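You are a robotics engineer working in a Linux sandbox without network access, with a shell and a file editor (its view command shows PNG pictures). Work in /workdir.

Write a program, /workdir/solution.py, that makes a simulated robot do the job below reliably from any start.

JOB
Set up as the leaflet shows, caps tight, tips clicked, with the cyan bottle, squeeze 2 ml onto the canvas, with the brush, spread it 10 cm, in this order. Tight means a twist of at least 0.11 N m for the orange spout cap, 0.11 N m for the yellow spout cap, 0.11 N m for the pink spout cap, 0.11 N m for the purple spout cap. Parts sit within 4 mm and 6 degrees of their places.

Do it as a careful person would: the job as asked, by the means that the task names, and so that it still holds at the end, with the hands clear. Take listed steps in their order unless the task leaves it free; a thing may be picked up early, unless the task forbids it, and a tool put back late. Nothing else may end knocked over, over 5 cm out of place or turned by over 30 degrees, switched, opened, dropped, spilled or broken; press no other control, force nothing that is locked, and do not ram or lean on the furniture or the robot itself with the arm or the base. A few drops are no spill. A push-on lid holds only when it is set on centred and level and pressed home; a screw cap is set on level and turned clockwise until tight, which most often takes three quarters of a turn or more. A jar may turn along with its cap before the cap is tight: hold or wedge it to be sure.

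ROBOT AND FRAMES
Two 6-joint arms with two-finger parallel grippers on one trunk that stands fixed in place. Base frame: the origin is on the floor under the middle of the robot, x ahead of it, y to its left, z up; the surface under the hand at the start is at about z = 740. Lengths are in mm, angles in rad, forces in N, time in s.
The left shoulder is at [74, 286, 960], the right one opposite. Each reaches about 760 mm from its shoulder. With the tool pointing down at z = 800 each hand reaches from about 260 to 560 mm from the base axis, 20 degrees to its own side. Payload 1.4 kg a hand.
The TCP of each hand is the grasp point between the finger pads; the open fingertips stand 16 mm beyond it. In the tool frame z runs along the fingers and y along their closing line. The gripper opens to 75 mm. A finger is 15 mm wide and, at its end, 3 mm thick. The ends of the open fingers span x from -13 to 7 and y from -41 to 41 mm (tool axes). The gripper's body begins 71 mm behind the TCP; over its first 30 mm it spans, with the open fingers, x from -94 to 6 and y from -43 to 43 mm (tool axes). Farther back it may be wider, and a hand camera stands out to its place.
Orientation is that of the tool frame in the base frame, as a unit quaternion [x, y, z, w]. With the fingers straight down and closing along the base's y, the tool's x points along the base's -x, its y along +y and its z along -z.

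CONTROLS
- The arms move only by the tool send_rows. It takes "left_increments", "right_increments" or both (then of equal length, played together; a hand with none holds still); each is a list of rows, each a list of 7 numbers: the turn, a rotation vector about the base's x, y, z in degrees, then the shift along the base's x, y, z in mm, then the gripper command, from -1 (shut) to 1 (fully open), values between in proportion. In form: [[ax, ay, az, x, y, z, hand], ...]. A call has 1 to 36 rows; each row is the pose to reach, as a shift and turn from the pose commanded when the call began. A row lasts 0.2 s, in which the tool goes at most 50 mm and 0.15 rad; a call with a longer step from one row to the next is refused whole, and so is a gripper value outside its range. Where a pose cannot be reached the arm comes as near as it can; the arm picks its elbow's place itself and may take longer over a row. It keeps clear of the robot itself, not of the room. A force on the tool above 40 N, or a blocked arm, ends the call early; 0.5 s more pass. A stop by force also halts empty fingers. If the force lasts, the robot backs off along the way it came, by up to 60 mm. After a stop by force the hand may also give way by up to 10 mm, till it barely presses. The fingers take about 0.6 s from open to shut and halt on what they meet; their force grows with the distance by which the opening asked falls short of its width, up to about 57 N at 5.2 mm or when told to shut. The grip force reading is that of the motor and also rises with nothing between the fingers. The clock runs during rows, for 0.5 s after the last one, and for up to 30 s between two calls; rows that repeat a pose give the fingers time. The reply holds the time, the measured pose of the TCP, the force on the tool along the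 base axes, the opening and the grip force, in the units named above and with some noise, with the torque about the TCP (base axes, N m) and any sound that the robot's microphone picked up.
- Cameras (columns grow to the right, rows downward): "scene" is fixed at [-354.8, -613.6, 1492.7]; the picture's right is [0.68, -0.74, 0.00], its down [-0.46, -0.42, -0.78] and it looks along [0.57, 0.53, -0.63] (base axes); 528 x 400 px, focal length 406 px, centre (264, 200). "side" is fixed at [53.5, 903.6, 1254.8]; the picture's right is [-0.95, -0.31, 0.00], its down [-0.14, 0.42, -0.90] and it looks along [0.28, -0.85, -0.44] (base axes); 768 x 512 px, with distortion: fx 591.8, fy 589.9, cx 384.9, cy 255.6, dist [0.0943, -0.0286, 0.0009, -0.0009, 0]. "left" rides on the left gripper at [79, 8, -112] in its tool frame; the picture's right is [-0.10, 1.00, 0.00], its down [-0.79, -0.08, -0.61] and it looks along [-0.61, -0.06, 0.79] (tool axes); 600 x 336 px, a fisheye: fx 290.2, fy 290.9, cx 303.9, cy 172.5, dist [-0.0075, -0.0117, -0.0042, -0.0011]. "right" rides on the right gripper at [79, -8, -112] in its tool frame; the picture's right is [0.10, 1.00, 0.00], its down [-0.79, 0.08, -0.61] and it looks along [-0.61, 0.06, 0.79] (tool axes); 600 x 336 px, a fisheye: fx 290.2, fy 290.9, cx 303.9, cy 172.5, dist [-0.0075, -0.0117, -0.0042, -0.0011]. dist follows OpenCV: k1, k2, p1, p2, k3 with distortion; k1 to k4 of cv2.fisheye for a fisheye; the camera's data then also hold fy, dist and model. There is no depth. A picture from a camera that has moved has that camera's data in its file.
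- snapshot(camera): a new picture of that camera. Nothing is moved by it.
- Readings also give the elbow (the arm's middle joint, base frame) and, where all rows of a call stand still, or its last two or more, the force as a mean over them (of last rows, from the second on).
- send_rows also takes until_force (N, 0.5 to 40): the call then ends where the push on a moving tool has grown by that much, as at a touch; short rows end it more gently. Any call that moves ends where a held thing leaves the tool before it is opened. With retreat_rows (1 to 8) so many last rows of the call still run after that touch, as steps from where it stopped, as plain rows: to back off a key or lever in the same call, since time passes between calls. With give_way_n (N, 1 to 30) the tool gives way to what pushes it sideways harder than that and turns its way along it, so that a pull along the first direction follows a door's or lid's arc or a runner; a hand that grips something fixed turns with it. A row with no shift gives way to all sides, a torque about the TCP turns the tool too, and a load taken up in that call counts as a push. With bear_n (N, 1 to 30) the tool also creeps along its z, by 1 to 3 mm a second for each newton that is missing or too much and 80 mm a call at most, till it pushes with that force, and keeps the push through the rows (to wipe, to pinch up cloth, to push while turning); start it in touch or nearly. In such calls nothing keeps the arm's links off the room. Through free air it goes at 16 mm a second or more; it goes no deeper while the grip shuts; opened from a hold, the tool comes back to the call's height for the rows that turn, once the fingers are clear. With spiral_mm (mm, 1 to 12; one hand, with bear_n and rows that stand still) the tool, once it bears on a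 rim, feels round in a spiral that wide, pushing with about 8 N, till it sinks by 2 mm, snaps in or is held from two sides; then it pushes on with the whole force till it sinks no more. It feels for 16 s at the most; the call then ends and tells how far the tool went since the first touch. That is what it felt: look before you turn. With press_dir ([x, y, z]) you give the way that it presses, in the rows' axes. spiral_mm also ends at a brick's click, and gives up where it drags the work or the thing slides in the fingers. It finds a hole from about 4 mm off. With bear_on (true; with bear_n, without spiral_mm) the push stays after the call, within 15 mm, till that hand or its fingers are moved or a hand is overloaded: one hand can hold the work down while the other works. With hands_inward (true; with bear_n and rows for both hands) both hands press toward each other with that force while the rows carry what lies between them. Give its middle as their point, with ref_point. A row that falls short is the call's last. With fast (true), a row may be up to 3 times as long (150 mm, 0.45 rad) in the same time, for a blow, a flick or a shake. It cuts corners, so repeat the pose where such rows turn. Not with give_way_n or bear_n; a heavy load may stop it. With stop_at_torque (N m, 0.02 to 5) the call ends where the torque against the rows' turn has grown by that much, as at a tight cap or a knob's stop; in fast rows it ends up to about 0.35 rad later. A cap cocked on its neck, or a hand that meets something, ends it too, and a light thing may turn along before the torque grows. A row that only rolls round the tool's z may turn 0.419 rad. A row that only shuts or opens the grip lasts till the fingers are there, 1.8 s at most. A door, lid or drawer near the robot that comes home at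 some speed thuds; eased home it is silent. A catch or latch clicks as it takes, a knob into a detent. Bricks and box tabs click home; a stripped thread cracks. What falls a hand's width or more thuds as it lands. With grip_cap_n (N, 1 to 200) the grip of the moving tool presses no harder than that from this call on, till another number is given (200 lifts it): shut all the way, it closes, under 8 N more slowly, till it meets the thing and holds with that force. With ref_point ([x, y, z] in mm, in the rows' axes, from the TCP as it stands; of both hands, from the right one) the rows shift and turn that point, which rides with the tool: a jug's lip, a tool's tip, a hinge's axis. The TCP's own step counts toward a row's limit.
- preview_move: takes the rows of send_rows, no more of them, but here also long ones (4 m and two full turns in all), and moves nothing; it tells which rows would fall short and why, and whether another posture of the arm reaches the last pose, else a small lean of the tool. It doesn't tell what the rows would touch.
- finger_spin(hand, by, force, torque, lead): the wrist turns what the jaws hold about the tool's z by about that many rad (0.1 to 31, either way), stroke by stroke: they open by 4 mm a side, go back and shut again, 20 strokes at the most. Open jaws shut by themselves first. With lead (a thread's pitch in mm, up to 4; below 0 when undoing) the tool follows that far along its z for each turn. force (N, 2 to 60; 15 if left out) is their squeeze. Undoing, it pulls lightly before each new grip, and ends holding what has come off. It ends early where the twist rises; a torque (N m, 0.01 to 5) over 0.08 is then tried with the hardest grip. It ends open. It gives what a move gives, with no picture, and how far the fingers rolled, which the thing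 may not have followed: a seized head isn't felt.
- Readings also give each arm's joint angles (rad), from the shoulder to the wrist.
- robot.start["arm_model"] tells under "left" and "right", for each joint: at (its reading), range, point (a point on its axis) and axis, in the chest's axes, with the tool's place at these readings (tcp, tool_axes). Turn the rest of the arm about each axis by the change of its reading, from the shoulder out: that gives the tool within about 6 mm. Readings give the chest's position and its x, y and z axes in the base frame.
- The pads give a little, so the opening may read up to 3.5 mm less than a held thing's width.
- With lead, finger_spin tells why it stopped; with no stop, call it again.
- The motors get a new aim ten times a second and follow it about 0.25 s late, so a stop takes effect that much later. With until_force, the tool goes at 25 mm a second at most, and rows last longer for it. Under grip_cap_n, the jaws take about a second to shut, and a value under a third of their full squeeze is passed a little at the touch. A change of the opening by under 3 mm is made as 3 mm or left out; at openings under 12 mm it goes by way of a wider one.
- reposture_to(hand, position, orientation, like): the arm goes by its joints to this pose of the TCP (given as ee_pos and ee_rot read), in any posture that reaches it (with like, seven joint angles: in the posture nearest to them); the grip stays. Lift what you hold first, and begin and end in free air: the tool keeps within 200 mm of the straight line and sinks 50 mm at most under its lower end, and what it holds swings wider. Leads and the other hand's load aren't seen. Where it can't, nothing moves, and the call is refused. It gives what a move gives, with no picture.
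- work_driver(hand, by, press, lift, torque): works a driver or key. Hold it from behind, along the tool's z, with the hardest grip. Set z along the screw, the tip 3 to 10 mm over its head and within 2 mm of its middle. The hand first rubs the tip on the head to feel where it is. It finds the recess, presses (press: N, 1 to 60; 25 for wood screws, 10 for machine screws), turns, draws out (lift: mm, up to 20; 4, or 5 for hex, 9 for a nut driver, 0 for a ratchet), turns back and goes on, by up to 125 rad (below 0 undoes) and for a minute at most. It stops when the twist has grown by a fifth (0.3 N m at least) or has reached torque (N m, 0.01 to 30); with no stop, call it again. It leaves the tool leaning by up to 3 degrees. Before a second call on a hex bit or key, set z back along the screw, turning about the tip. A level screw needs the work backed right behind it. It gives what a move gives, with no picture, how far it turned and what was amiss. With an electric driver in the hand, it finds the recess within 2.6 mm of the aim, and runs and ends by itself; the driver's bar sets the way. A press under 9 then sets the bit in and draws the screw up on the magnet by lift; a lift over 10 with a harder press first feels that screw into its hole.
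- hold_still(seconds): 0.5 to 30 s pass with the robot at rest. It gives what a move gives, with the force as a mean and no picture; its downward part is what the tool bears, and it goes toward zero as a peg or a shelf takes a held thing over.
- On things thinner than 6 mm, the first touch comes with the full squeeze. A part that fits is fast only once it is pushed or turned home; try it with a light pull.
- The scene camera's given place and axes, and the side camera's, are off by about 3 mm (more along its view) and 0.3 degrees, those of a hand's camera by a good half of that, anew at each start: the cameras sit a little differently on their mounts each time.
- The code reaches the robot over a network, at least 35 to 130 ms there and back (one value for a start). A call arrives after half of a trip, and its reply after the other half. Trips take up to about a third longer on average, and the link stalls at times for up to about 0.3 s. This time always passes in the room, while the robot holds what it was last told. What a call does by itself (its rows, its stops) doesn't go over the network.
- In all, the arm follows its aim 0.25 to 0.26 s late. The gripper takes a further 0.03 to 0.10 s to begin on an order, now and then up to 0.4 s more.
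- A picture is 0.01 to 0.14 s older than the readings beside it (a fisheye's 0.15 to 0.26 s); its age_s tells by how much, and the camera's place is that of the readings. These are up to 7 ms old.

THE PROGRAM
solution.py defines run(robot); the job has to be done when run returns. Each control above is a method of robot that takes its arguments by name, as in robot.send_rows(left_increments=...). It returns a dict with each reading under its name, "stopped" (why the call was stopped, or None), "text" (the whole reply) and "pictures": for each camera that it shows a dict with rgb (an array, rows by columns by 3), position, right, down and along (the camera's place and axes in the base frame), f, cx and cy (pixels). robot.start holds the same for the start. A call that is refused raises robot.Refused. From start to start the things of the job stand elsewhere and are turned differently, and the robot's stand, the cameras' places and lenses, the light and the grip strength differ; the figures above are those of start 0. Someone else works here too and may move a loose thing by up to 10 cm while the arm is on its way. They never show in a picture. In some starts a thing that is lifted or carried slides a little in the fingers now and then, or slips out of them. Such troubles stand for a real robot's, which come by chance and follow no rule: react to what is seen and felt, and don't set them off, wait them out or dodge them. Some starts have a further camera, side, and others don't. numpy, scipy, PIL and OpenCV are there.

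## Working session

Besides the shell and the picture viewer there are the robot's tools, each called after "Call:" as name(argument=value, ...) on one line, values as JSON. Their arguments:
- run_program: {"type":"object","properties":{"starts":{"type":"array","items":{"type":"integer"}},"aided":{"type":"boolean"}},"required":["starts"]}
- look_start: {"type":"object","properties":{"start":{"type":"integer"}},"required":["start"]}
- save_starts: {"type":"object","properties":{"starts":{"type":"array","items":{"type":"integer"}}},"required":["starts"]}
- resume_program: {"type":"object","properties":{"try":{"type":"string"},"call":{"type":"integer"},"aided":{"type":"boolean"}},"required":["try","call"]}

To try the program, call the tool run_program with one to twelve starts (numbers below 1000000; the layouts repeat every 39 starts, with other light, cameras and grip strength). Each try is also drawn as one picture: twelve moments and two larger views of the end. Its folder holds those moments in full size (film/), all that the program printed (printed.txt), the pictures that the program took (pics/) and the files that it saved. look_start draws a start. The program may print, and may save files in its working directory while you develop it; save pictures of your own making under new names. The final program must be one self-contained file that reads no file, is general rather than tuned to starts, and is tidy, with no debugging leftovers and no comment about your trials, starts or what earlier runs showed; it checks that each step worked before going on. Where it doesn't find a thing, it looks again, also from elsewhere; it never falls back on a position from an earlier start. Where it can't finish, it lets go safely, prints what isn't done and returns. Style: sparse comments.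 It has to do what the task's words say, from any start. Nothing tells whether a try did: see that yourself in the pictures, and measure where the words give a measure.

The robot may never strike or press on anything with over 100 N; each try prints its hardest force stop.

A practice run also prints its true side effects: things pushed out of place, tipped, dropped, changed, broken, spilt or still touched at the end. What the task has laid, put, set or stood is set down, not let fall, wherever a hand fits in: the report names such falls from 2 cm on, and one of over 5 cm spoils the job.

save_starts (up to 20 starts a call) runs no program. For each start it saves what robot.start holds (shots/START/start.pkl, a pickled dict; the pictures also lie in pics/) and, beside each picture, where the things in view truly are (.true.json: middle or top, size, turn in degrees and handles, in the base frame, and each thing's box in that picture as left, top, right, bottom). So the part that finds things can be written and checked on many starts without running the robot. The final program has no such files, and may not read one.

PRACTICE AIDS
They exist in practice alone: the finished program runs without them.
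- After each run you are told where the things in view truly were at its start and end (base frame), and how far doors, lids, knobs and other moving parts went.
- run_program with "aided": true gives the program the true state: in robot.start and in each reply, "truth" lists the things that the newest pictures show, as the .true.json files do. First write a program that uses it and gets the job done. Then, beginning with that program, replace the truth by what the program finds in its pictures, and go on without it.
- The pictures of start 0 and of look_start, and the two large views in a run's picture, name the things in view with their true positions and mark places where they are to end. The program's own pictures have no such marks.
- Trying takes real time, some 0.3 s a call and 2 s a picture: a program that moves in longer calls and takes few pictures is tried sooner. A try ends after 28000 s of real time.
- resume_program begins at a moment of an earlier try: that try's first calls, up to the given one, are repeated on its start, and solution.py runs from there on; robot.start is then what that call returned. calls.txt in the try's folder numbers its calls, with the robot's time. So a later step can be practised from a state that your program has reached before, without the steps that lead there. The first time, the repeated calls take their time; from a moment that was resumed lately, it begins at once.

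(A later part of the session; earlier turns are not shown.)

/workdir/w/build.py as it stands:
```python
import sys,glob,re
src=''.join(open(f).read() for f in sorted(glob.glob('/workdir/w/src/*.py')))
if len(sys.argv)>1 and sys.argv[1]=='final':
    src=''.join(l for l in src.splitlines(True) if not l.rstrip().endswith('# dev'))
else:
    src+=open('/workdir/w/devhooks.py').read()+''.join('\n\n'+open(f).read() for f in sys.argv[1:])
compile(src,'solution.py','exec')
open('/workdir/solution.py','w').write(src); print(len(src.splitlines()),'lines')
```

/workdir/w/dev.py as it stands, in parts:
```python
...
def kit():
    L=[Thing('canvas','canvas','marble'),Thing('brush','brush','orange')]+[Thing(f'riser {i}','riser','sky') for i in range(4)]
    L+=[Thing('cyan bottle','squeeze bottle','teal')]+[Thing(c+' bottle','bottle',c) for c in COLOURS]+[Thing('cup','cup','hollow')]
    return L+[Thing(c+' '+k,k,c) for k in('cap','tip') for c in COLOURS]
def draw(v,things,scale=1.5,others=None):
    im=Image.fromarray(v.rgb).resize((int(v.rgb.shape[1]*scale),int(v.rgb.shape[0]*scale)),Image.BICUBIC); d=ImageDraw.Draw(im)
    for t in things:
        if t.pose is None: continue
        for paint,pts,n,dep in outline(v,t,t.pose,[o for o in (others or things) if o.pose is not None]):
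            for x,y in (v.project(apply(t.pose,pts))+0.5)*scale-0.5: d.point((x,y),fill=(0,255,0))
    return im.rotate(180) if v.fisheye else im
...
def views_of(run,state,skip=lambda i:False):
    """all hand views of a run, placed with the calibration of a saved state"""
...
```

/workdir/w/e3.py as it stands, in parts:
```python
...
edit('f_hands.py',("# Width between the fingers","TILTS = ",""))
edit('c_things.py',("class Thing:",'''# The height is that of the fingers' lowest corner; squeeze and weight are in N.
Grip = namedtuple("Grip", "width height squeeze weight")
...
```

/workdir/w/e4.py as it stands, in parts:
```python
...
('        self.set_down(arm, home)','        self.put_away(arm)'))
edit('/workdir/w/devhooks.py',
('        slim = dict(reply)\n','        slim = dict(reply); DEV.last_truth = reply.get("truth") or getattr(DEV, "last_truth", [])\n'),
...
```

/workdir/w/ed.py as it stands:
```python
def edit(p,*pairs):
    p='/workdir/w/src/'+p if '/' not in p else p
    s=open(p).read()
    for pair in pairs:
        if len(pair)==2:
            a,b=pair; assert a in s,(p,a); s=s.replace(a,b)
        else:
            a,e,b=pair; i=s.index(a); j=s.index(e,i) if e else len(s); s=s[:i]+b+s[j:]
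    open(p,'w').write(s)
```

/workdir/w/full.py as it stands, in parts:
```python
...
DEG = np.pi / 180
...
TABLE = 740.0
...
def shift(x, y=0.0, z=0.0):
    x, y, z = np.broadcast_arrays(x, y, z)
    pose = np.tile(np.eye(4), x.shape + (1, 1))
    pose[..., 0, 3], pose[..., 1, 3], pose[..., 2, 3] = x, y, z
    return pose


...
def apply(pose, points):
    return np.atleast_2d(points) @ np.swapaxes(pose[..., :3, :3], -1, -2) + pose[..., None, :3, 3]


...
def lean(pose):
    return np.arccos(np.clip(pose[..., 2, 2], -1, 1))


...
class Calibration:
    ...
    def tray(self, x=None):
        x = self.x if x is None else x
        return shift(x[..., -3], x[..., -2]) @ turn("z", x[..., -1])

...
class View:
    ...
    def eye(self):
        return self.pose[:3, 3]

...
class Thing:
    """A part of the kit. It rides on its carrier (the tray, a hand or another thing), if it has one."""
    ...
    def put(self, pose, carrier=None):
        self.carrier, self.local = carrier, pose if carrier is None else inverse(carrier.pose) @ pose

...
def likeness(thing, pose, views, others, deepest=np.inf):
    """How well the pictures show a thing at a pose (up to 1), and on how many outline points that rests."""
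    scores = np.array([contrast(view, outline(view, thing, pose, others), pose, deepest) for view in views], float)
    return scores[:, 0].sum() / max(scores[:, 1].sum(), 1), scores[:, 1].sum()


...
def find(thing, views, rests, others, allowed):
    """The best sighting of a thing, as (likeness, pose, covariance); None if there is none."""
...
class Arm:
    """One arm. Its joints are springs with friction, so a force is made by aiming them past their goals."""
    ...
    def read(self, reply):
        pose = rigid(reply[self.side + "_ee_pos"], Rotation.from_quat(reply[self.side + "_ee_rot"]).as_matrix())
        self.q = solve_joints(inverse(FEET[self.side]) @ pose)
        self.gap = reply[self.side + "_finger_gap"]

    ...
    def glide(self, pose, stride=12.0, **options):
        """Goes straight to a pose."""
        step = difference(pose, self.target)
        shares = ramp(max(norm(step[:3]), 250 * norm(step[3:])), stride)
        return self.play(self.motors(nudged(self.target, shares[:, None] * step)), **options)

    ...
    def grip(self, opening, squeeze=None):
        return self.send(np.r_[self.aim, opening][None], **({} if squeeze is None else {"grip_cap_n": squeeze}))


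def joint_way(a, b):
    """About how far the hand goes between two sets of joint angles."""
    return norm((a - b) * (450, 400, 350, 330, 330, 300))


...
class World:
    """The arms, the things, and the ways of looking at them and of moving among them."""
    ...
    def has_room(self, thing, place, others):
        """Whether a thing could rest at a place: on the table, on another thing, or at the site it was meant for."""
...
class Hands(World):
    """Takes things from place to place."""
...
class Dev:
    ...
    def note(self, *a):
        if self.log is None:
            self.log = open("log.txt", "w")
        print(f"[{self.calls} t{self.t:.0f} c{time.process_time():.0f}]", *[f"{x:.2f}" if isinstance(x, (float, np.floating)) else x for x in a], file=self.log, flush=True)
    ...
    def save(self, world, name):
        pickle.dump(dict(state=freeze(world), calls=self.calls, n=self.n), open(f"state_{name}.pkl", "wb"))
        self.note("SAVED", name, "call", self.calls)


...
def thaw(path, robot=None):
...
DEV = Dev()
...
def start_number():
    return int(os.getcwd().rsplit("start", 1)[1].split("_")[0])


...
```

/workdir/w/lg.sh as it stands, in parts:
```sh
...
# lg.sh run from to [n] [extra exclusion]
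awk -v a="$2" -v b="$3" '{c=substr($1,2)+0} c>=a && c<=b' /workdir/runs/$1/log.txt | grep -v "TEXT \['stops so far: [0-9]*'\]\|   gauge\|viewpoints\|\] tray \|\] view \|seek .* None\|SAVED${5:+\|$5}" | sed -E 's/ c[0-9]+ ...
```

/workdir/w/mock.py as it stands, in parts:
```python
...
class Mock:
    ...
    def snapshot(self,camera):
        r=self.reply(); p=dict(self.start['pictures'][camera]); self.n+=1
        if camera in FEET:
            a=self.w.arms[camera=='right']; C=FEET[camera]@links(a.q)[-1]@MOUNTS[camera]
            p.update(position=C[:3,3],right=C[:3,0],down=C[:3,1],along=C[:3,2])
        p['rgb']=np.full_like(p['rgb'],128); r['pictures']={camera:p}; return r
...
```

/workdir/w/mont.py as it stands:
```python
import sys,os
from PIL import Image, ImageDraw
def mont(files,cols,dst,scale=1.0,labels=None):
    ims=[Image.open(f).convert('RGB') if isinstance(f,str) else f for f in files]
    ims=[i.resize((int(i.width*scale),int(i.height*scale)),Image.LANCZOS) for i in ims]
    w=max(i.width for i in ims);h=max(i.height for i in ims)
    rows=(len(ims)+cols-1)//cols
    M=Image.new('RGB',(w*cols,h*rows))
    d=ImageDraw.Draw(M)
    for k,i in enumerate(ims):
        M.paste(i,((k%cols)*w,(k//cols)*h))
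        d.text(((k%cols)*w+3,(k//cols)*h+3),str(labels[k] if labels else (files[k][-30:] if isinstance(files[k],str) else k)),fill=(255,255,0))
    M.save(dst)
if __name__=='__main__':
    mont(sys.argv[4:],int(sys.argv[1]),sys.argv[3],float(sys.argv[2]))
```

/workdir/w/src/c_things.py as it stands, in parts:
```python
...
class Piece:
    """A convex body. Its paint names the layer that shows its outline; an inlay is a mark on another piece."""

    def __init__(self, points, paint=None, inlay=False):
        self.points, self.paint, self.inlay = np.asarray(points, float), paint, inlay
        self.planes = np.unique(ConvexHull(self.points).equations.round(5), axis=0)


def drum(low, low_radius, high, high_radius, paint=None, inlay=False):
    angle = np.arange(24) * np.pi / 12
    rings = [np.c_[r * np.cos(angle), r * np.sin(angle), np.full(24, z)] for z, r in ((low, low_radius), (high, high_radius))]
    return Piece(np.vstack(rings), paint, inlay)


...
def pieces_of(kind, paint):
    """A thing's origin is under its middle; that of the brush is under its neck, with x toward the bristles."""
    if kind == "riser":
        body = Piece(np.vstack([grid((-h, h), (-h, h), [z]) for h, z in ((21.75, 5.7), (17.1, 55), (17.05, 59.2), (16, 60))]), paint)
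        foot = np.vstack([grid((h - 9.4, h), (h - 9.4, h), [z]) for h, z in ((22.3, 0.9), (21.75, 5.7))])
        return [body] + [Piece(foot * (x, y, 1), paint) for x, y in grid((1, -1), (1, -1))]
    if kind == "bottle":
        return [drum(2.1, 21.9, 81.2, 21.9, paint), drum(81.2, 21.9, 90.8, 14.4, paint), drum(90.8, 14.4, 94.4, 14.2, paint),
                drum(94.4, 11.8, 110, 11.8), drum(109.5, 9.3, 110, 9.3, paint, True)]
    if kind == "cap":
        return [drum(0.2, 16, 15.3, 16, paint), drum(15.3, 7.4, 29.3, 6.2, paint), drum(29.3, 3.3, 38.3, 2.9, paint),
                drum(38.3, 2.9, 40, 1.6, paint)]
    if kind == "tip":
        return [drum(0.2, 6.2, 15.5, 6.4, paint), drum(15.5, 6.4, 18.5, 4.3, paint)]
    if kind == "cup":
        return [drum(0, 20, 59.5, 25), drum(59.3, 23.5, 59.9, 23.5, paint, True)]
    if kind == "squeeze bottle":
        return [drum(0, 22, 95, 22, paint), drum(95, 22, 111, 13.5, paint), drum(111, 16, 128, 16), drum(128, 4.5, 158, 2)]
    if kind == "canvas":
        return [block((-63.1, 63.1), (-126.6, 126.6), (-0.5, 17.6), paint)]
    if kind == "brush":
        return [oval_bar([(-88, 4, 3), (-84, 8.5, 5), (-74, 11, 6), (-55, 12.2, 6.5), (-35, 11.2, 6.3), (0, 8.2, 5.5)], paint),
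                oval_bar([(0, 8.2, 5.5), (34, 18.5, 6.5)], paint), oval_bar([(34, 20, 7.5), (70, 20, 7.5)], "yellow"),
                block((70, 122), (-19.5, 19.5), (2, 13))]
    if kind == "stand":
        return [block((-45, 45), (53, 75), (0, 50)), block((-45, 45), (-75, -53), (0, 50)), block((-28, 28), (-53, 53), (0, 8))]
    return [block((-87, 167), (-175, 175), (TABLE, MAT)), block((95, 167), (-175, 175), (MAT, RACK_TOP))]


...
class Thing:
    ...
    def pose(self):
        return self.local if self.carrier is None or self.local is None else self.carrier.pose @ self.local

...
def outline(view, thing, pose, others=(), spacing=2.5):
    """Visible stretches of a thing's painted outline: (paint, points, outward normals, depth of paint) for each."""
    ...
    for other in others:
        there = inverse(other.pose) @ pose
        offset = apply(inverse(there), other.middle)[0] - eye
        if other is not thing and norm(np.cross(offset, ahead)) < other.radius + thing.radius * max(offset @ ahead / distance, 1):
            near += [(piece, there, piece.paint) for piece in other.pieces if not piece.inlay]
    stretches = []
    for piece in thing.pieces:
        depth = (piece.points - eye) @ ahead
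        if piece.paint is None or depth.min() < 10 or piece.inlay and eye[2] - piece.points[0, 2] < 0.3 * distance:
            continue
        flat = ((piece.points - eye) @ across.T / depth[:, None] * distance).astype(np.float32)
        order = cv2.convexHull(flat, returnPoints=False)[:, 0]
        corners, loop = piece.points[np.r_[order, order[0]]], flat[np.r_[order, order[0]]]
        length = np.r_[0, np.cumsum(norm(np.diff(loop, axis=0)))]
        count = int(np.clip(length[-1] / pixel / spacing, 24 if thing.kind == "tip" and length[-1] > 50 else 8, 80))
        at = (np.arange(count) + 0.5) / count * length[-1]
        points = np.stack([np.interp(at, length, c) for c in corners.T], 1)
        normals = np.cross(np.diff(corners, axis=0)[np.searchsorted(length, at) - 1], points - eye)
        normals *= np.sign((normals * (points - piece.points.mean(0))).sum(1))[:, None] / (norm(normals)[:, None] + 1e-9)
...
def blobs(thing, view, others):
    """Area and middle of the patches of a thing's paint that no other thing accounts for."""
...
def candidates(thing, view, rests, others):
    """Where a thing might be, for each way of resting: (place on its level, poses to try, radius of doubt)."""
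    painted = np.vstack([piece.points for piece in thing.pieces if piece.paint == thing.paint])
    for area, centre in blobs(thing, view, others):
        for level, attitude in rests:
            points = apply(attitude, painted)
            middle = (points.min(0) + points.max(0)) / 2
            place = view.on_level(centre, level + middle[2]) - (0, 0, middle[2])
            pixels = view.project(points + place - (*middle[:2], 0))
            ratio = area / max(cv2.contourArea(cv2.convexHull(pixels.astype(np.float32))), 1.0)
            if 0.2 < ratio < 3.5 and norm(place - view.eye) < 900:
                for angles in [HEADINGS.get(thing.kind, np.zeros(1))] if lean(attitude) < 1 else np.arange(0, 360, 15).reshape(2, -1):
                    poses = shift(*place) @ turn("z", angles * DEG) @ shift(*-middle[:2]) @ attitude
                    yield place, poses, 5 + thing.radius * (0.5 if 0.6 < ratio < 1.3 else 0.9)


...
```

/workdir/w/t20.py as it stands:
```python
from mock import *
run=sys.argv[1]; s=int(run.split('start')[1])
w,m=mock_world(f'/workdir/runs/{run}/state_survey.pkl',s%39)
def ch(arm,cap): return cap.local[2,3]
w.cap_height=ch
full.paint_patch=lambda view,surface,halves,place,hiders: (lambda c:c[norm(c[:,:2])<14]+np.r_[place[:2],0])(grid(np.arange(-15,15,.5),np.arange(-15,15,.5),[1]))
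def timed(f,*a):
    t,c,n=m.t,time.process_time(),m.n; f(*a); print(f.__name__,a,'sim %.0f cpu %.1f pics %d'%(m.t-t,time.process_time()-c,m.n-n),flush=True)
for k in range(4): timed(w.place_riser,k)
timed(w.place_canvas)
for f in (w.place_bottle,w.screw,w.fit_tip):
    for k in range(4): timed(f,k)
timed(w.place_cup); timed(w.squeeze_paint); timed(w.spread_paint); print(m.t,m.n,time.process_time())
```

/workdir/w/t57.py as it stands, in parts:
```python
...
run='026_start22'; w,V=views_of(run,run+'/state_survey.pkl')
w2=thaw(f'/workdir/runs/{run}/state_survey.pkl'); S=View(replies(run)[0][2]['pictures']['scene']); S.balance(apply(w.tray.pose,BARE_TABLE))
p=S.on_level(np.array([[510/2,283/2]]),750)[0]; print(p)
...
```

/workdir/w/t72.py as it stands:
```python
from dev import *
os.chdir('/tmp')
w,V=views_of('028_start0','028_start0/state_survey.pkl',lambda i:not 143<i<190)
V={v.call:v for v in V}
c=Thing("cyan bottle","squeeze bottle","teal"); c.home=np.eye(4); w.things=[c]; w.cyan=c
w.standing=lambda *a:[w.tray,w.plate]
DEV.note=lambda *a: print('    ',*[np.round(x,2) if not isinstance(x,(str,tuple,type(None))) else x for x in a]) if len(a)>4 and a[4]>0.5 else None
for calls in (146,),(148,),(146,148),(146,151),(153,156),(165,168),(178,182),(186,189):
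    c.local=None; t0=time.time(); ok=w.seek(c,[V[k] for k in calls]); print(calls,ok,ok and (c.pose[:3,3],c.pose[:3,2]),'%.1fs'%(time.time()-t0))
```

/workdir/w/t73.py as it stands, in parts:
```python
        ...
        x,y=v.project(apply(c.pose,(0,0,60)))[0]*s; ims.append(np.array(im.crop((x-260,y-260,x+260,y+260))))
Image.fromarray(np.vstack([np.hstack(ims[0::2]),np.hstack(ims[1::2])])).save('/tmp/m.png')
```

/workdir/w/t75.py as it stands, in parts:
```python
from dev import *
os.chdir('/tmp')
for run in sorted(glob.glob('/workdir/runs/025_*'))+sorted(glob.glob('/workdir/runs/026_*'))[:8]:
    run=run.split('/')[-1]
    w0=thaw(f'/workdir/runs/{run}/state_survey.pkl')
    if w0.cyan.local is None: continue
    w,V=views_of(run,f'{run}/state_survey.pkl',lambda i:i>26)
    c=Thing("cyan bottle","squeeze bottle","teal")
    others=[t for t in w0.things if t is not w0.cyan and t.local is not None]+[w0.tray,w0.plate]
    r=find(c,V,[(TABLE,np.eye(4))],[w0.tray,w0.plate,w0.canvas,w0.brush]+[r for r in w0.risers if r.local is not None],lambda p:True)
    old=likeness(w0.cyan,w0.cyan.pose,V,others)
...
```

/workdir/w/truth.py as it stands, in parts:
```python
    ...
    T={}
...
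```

```bash
cd /workdir/w; python - <<'E'
from ed import edit
edit('c_things.py',
("""    \"\"\"A convex body. Its paint names the layer that shows its outline; an inlay is a mark on another piece.\"\"\"

    def __init__(self, points, paint=None, inlay=False):
        self.points, self.paint, self.inlay = np.asarray(points, float), paint, inlay
""","""    \"\"\"A convex body. Its paint names the layer that shows its outline.

    An inlay is a mark on another piece; an empty piece fills with paint only when its thing is tipped over.
    \"\"\"

    def __init__(self, points, paint=None, inlay=False, empty=False):
        self.points, self.paint, self.inlay, self.empty = np.asarray(points, float), paint, inlay, empty
"""),
("def drum(low, low_radius, high, high_radius, paint=None, inlay=False):","def drum(low, low_radius, high, high_radius, paint=None, **marks):"),
("    return Piece(np.vstack(rings), paint, inlay)","    return Piece(np.vstack(rings), paint, **marks)"),
("drum(109.5, 9.3, 110, 9.3, paint, True)","drum(109.5, 9.3, 110, 9.3, paint, inlay=True)"),
("drum(59.3, 23.5, 59.9, 23.5, paint, True)","drum(59.3, 23.5, 59.9, 23.5, paint, inlay=True)"),
("return [drum(0, 22, 95, 22, paint), drum(95, 22, 111, 13.5, paint), drum(111, 16, 128, 16), drum(128, 4.5, 158, 2)]",
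 "return [drum(0, 21.5, 84, 21.5, paint), drum(84, 22, 95, 22, paint, empty=True), drum(95, 22, 111, 13.5, paint, empty=True),\n                drum(111, 16, 128, 16), drum(128, 4.5, 158, 2)]"),
("""        if piece.paint is None or depth.min() < 10 or piece.inlay and eye[2] - piece.points[0, 2] < 0.3 * distance:
            continue
""","""        faint = piece.inlay and eye[2] - piece.points[0, 2] < 0.3 * distance or piece.empty and pose[2, 2] > 0.5
        if piece.paint is None or depth.min() < 10 or faint:
            continue
"""),
("""    painted = np.vstack([piece.points for piece in thing.pieces if piece.paint == thing.paint])
    for area, centre in blobs(thing, view, others):
        for level, attitude in rests:
            points = apply(attitude, painted)
""","""    for area, centre in blobs(thing, view, others):
        for level, attitude in rests:
            points = apply(attitude, np.vstack([piece.points for piece in thing.pieces
                                                if piece.paint == thing.paint and (lean(attitude) > 1 or not piece.empty)]))
"""))
s=open('devhooks.py').read()
s+="Piece.empty, Arm.adrift, Arm.hold = False, False, None\n"
open('devhooks.py','w').write(s)
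E
python t75.py 2>&1 | tail -19; python t72.py | grep True
```

```text
025_start13 0.98 [ 0.29 -0.15 -0.2 ] old 0.99 new 1.00
025_start14 0.74 [-40.59 544.66  -0.02] old 0.77 new 0.77
025_start16 0.87 [-0.21 -0.21 -0.08] old 0.91 new 0.91
025_start17 0.77 [-24.34 662.38  -0.06] old 0.74 new 0.80
025_start19 0.91 [ 0.12  0.13 -0.15] old 0.92 new 0.93
025_start20 0.92 [ 0.25 -0.12 -0.18] old 0.96 new 0.97
025_start21 0.73 [ 0.24  0.21 -0.11] old 0.86 new 0.86
025_start22 0.82 [ 0.26 -0.19 -0.12] old 0.84 new 0.83
025_start24 0.89 [ 0.38  0.09 -0.12] old 0.90 new 0.91
025_start25 0.74 [-2.49  1.25 -0.02] old 0.91 new 0.91
025_start26 0.98 [ 0.13  0.05 -0.15] old 0.99 new 0.99
026_start18 0.75 [-83.42 761.68  -0.  ] old 1.00 new 0.82
026_start22 0.82 [ 0.7   0.19 -0.11] old 0.84 new 0.84
026_start28 0.81 [ 0.44 -0.1  -0.14] old 0.83 new 0.82
026_start29 0.93 [-0.08 -0.21 -0.14] old 0.98 new 0.98
026_start30 0.67 [-46.54 529.69   0.03] old 0.72 new 0.70
026_start31 0.90 [ 0.12  0.16 -0.17] old 0.91 new 0.91
026_start32 0.87 [ 0.18  0.23 -0.14] old 0.88 new 0.88
026_start33 0.69 [-0.17  0.21 -0.05] old 0.71 new 0.77
(146,) True (array([245.3 , -14.19, 761.93]), array([-0.3 , -0.95,  0.  ])) 0.3s
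(148,) True (array([246.83, -12.62, 761.84]), array([-0.3 , -0.95,  0.  ])) 0.7s
(146, 148) True (array([246.09, -13.32, 761.84]), array([-0.3 , -0.95,  0.  ])) 1.5s
(146, 151) True (array([245.38, -12.83, 761.91]), array([-0.3 , -0.96,  0.  ])) 1.4s
(153, 156) True (array([246.71, -13.52, 761.91]), array([-0.31, -0.95,  0.  ])) 3.1s
(165, 168) True (array([267.56,  -0.14, 762.08]), array([-0.47, -0.88, -0.  ])) 2.3s
(178, 182) True (array([265.34,  15.82, 762.01]), array([-0.33, -0.94, -0.  ])) 2.8s
(186, 189) True (array([265.  ,  18.42, 762.03]), array([-0.32, -0.95, -0.  ])) 1.3s
```

```bash
cd /workdir/w; cat > t75.py <<'E'
from dev import *
os.chdir('/tmp'); ims=[]
for run in ['025_start14','025_start17','026_start18','026_start30']:
    w0=thaw(f'/workdir/runs/{run}/state_survey.pkl')
    w,V=views_of(run,f'{run}/state_survey.pkl',lambda i:i>26)
    c=Thing("cyan bottle","squeeze bottle","teal")
    known=[w0.tray,w0.plate,w0.canvas,w0.brush]+[r for r in w0.risers if r.local is not None]
    r=find(c,V,[(TABLE,np.eye(4))],known,lambda p:True)
    c.put(r[1]); print(run,r[0],r[1][:3,3],w0.has_room(c,r[1][:3,3]*(1,1,0)+(0,0,TABLE),known),w0.tray.pose[:2,3],[likeness(c,r[1],[v],known) for v in V if likeness(c,r[1],[v],known)[1]])
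    v=max(V,key=lambda v:likeness(c,r[1],[v],known)[1]); ims.append(np.array(draw(v,[c],1.2,known)))
Image.fromarray(np.vstack([np.hstack(ims[0::2]),np.hstack(ims[1::2])])).save('/tmp/m.png')
E
python t75.py | sed 's/np.float64//g; s/\([0-9]\.[0-9][0-9]\)[0-9]*/\1/g'
```

```text
025_start14 0.74 [339.44 194.72 740.2 ] False [483.79  44.78] [((0.76), (9.0)), ((0.96), (11.0)), ((0.58), (18.0)), ((0.95), (25.0)), ((0.8), (5.0)), ((0.57), (15.0)), ((0.93), (9.0)), ((0.91), (4.0)), ((0.66), (16.0)), ((0.71), (18.0))]
025_start17 0.76 [433.16 220.25 740.08] False [534.08  -5.7 ] [((0.68), (18.0)), ((1.0), (19.0)), ((0.47), (19.0)), ((0.70), (10.0)), ((0.75), (20.0)), ((1.0), (1.0)), ((0.99), (8.0)), ((0.89), (7.0)), ((0.99), (3.0)), ((0.94), (9.0)), ((0.90), (14.0))]
026_start18 0.74 [239.35 296.02 740.1 ] False [381.33   7.25] [((1.0), (6.0)), ((0.73), (10.0)), ((0.78), (14.0)), ((0.97), (9.0)), ((0.72), (13.0))]
026_start30 0.66 [490.38 235.26 740.1 ] False [531.52  -1.42] [((0.52), (16.0)), ((0.69), (30.0)), ((0.89), (20.0)), ((0.53), (19.0)), ((0.71), (12.0)), ((0.74), (10.0)), ((0.59), (7.0)), ((1.0), (5.0)), ((0.69), (13.0))]
```

View /tmp/m.png

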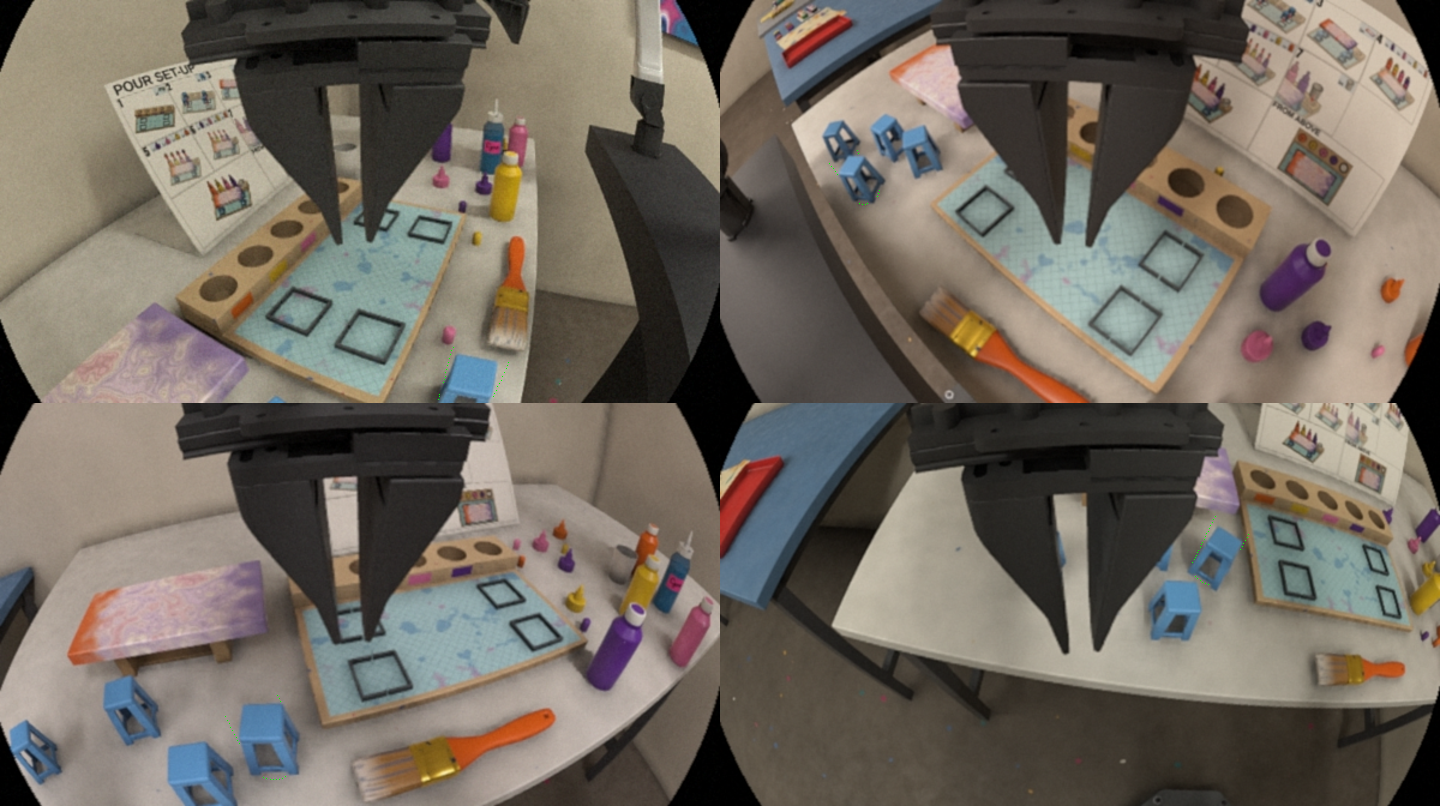

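```bash
cd /workdir/w; timeout 550 python t20.py 026_start28 2>&1 | tail -24
```

```text
place_bottle (0,) sim 75 cpu 4.7 pics 10
place_bottle (1,) sim 76 cpu 4.7 pics 10
place_bottle (2,) sim 36 cpu 2.2 pics 7
place_bottle (3,) sim 40 cpu 2.8 pics 7
screw (0,) sim 175 cpu 5.8 pics 11
screw (1,) sim 138 cpu 3.2 pics 8
screw (2,) sim 133 cpu 3.2 pics 8
screw (3,) sim 148 cpu 3.1 pics 8
fit_tip (0,) sim 38 cpu 2.4 pics 7
fit_tip (1,) sim 109 cpu 9.7 pics 14
fit_tip (2,) sim 82 cpu 5.9 pics 11
fit_tip (3,) sim 39 cpu 2.7 pics 7
place_cup () sim 38 cpu 1.3 pics 7
squeeze_paint () sim 85 cpu 4.4 pics 11
Traceback (most recent call last):
  File "/workdir/w/t20.py", line 13, in <module>
    timed(w.place_cup); timed(w.squeeze_paint); timed(w.spread_paint); print(m.t,m.n,time.process_time())
                                                ~~~~~^^^^^^^^^^^^^^^^
  File "/workdir/w/t20.py", line 8, in timed
    t,c,n=m.t,time.process_time(),m.n; f(*a); print(f.__name__,a,'sim %.0f cpu %.1f pics %d'%(m.t-t,time.process_time()-c,m.n-n),flush=True)
                                       ~^^^^
  File "/workdir/w/full.py", line 2288, in spread_paint
    raise Failed("the paint is not spread far enough")
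full.Failed: the paint is not spread far enough
```

```bash
cd /workdir/runs; grep -l "left the tool" */log.txt | tr '\n' ' '; for r in $(grep -l "left the tool" 025*/log.txt); do echo $r; grep -B7 -A3 "left the tool" $r | grep -v "gauge\|tray\|viewpoints" | cut -c1-200 | head -12; done
```

```text
021_start5/log.txt 025_start13/log.txt 025_start14/log.txt 025_start18/log.txt 028_start0/log.txt 025_start13/log.txt
[592 t1325 c131] measured cyan bottle (np.float64(1.0), np.float64(45.0)) [ 433.41 -290.93  766.62] lean 1.24 
[593 t1330 c131]   sent l lag [-11.   1.   0.   5.   4.  -6.] miss [-1.2 -3.3 -2. ] gap 9.50 gf 0.10 F [2.5, -0.1, 1.3] T [-0.02, -0.06, 0.01]  
[593 t1330 c131]   TEXT ['stops so far: 6']
[594 t1336 c132]   sent r lag [ -5.   1. -12.  18.  16.  -8.] miss [ 61.7 164.8  85.1] gap 44.50 gf 5.80 F [1.3, 0.1, -1.3] T [-0.05, 0.01, 0.01]  
[594 t1336 c132]   TEXT ['stops so far: 6']
[595 t1338 c132]   sent r lag [ 111.  623. -777.  472.  685.  421.] miss [ 92.5 130.4  53. ] gap 33.60 gf 0.10 F [2.5, -0.9, -1.0] T [0.07, -0.02, 0.03]  stopped in row 5 (right hand): the held thing 
[595 t1338 c132]   TEXT ['stops so far: 6', 'stopped in row 5 (right hand): the held thing left the tool; the commanded pose is now the measured one']
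[596 t1340 c132]   sent r lag [ -1. -10.   5.  -2.  -5.   2.] miss [1.3 0.6 0. ] gap 0.00 gf 43.20 F [-4.8, -1.1, 0.5] T [0.05, -0.05, 0.02]  
[596 t1340 c132]   TEXT ['stops so far: 6']
[596 t1340 c132] TROUBLE the cyan bottle slipped from the fingers
025_start14/log.txt
[79 t196 c57]   own? riser 2.69 [-0.2  -0.18  1.44  0.1  -1.03 -0.07] [0.74 0.17 0.57 0.18 1.48 0.26] 
[79 t196 c58]   both? riser 0.00 [ 0.59  0.73  1.73  0.11  0.65 -0.  ] 
[79 t196 c58] measured riser (np.float64(0.8246218392878403), np.float64(162.0)) [440.16 -58.93 785.22] lean 0.50 | TRUE [438.0, -54.0, 816.0] yaw 180.0 tilt 1
[80 t200 c58]   sent l lag [ 6. 10. -4.  3. -7.  4.] miss [ 0.3  2.2 -5.3] gap 0.00 gf 0.10 F [0.3, 0.3, 0.5] T [0.03, 0.02, 0.0]  stopped in row 6 (left hand): the held thing left the tool; the comma
[81 t202 c58]   sent l lag [ 1.  1. -5.  3. -1.  1.] miss [ 0.5 -0.1 -0. ] gap 0.00 gf 0.00 F [0.2, 0.2, 0.0] T [0.01, 0.02, 0.02]  
[81 t202 c58] TROUBLE the riser slipped from the fingers
025_start18/log.txt
[576 t1350 c129]   sent r lag [ -1. -11.  -3. -12. -14.   5.] miss [ 1.9 -0.9  2.3] gap 43.70 gf 2.60 F [2.8, 2.8, 1.1] T [-0.02, 0.12, -0.06]  
[577 t1350 c129]   own? cyan bottle 4.93 [-1.04  0.06  1.21 -0.47 -3.28  0.57] [0.36 1.38 0.56 1.51 0.38 0.3 ] 
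[577 t1350 c129]   both? cyan bottle 0.00 [-0.51 -0.11 -1.39 -0.16 -3.33  0.19] 
[577 t1350 c129] measured cyan bottle (np.float64(1.0), np.float64(46.0)) [ 318.73 -464.55  763.17] lean 0.63 
[578 t1354 c129]   sent r lag [  4.   0. -10.   2. -14.   3.] miss [ 1.   0.4 -0.1] gap 42.90 gf 5.80 F [1.0, 0.5, -0.8] T [-0.02, -0.02, 0.05]  stopped in row 11 (right hand): the held thing left the
[579 t1356 c129]   sent r lag [ 4.  2. -5.  6. -4.  6.] miss [ 0.9  0.5 -0. ] gap 42.90 gf 5.60 F [0.1, -0.1, 0.4] T [-0.01, -0.01, 0.03]  
[580 t1357 c129]   sent r lag [ 1. 17. 11.  3. 34.  3.] miss [-2.6  4.4 -7.8] gap 42.90 gf 5.10 F [-1.4, 0.6, 4.0] T [-0.08, -0.04, 0.01]  
[580 t1357 c129] down [ 2.31 -4.86  4.76 -1.56 -0.73 -0.82]
```

```bash
cd /workdir/w; cat > y8.py <<'E'
DROPS = {13: [("riser", 1, "mid"), ("orange cap", 0, "site"), ("pink tip", 0, "mid"), ("brush", 0, "mid")],
         17: [("riser", 2, "site"), ("yellow tip", 0, "site"), ("purple cap", 0, "mid"), ("cyan bottle", 0, "mid")],
         22: [("riser", 3, "mid"), ("pink cap", 0, "mid"), ("purple tip", 0, "early"), ("drip cup", 0, "mid")],
         26: [("orange bottle", 0, "site"), ("yellow cap", 0, "early"), ("orange tip", 0, "mid"), ("drip cup", 0, "site")]}
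plain_go, plain_line_up, PICKS = World.go, Hands.line_up, {}


def due(arm, *moments):
    for entry in DROPS.get(start_number(), []):
        if arm.held is not None and entry[0] == arm.held.name and entry[2] in moments and entry[1] == (arm.held.kind == "riser") * DEV.world.risers.index(arm.held if arm.held.kind == "riser" else DEV.world.risers[0]):
            DROPS[start_number()].remove(entry)
            return entry[2]


def let_fall(w, arm):
    DEV.note("DROP", arm.held.name, arm.held.pose[:3, 3], "lean", lean(arm.held.pose) / DEG)
    arm.grip(arm.gap + 22)
    arm.glide(shift(0, 0, 60) @ arm.target)
    try:
        arm.grip(0)
    finally:
        w.robot.snapshot(camera="scene"); DEV.save(w, f"drop{DEV.calls}")


def dropping_go(w, arm, corners, opening=None, rest=1):
    moment = due(arm, "mid", "early")
    if moment:
        corners = np.vstack([arm.goal, corners]); length = np.r_[0, np.cumsum(joint_way(corners[:-1], corners[1:]) + 1e-6)]
        at = length[-1] * (0.45 if moment == "mid" else 0.1)
        plain_go(w, arm, np.vstack([corners[1:][length[1:] < at], [np.interp(at, length, c) for c in corners.T]]))
        let_fall(w, arm)
    plain_go(w, arm, corners, opening, rest)


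def dropping_line_up(w, arm, *a):
    if due(arm, "site"):
        let_fall(w, arm)
    plain_line_up(w, arm, *a)


World.go, Hands.line_up = dropping_go, dropping_line_up
E
python build.py y5.py y8.py
```

```text
2542 lines
```

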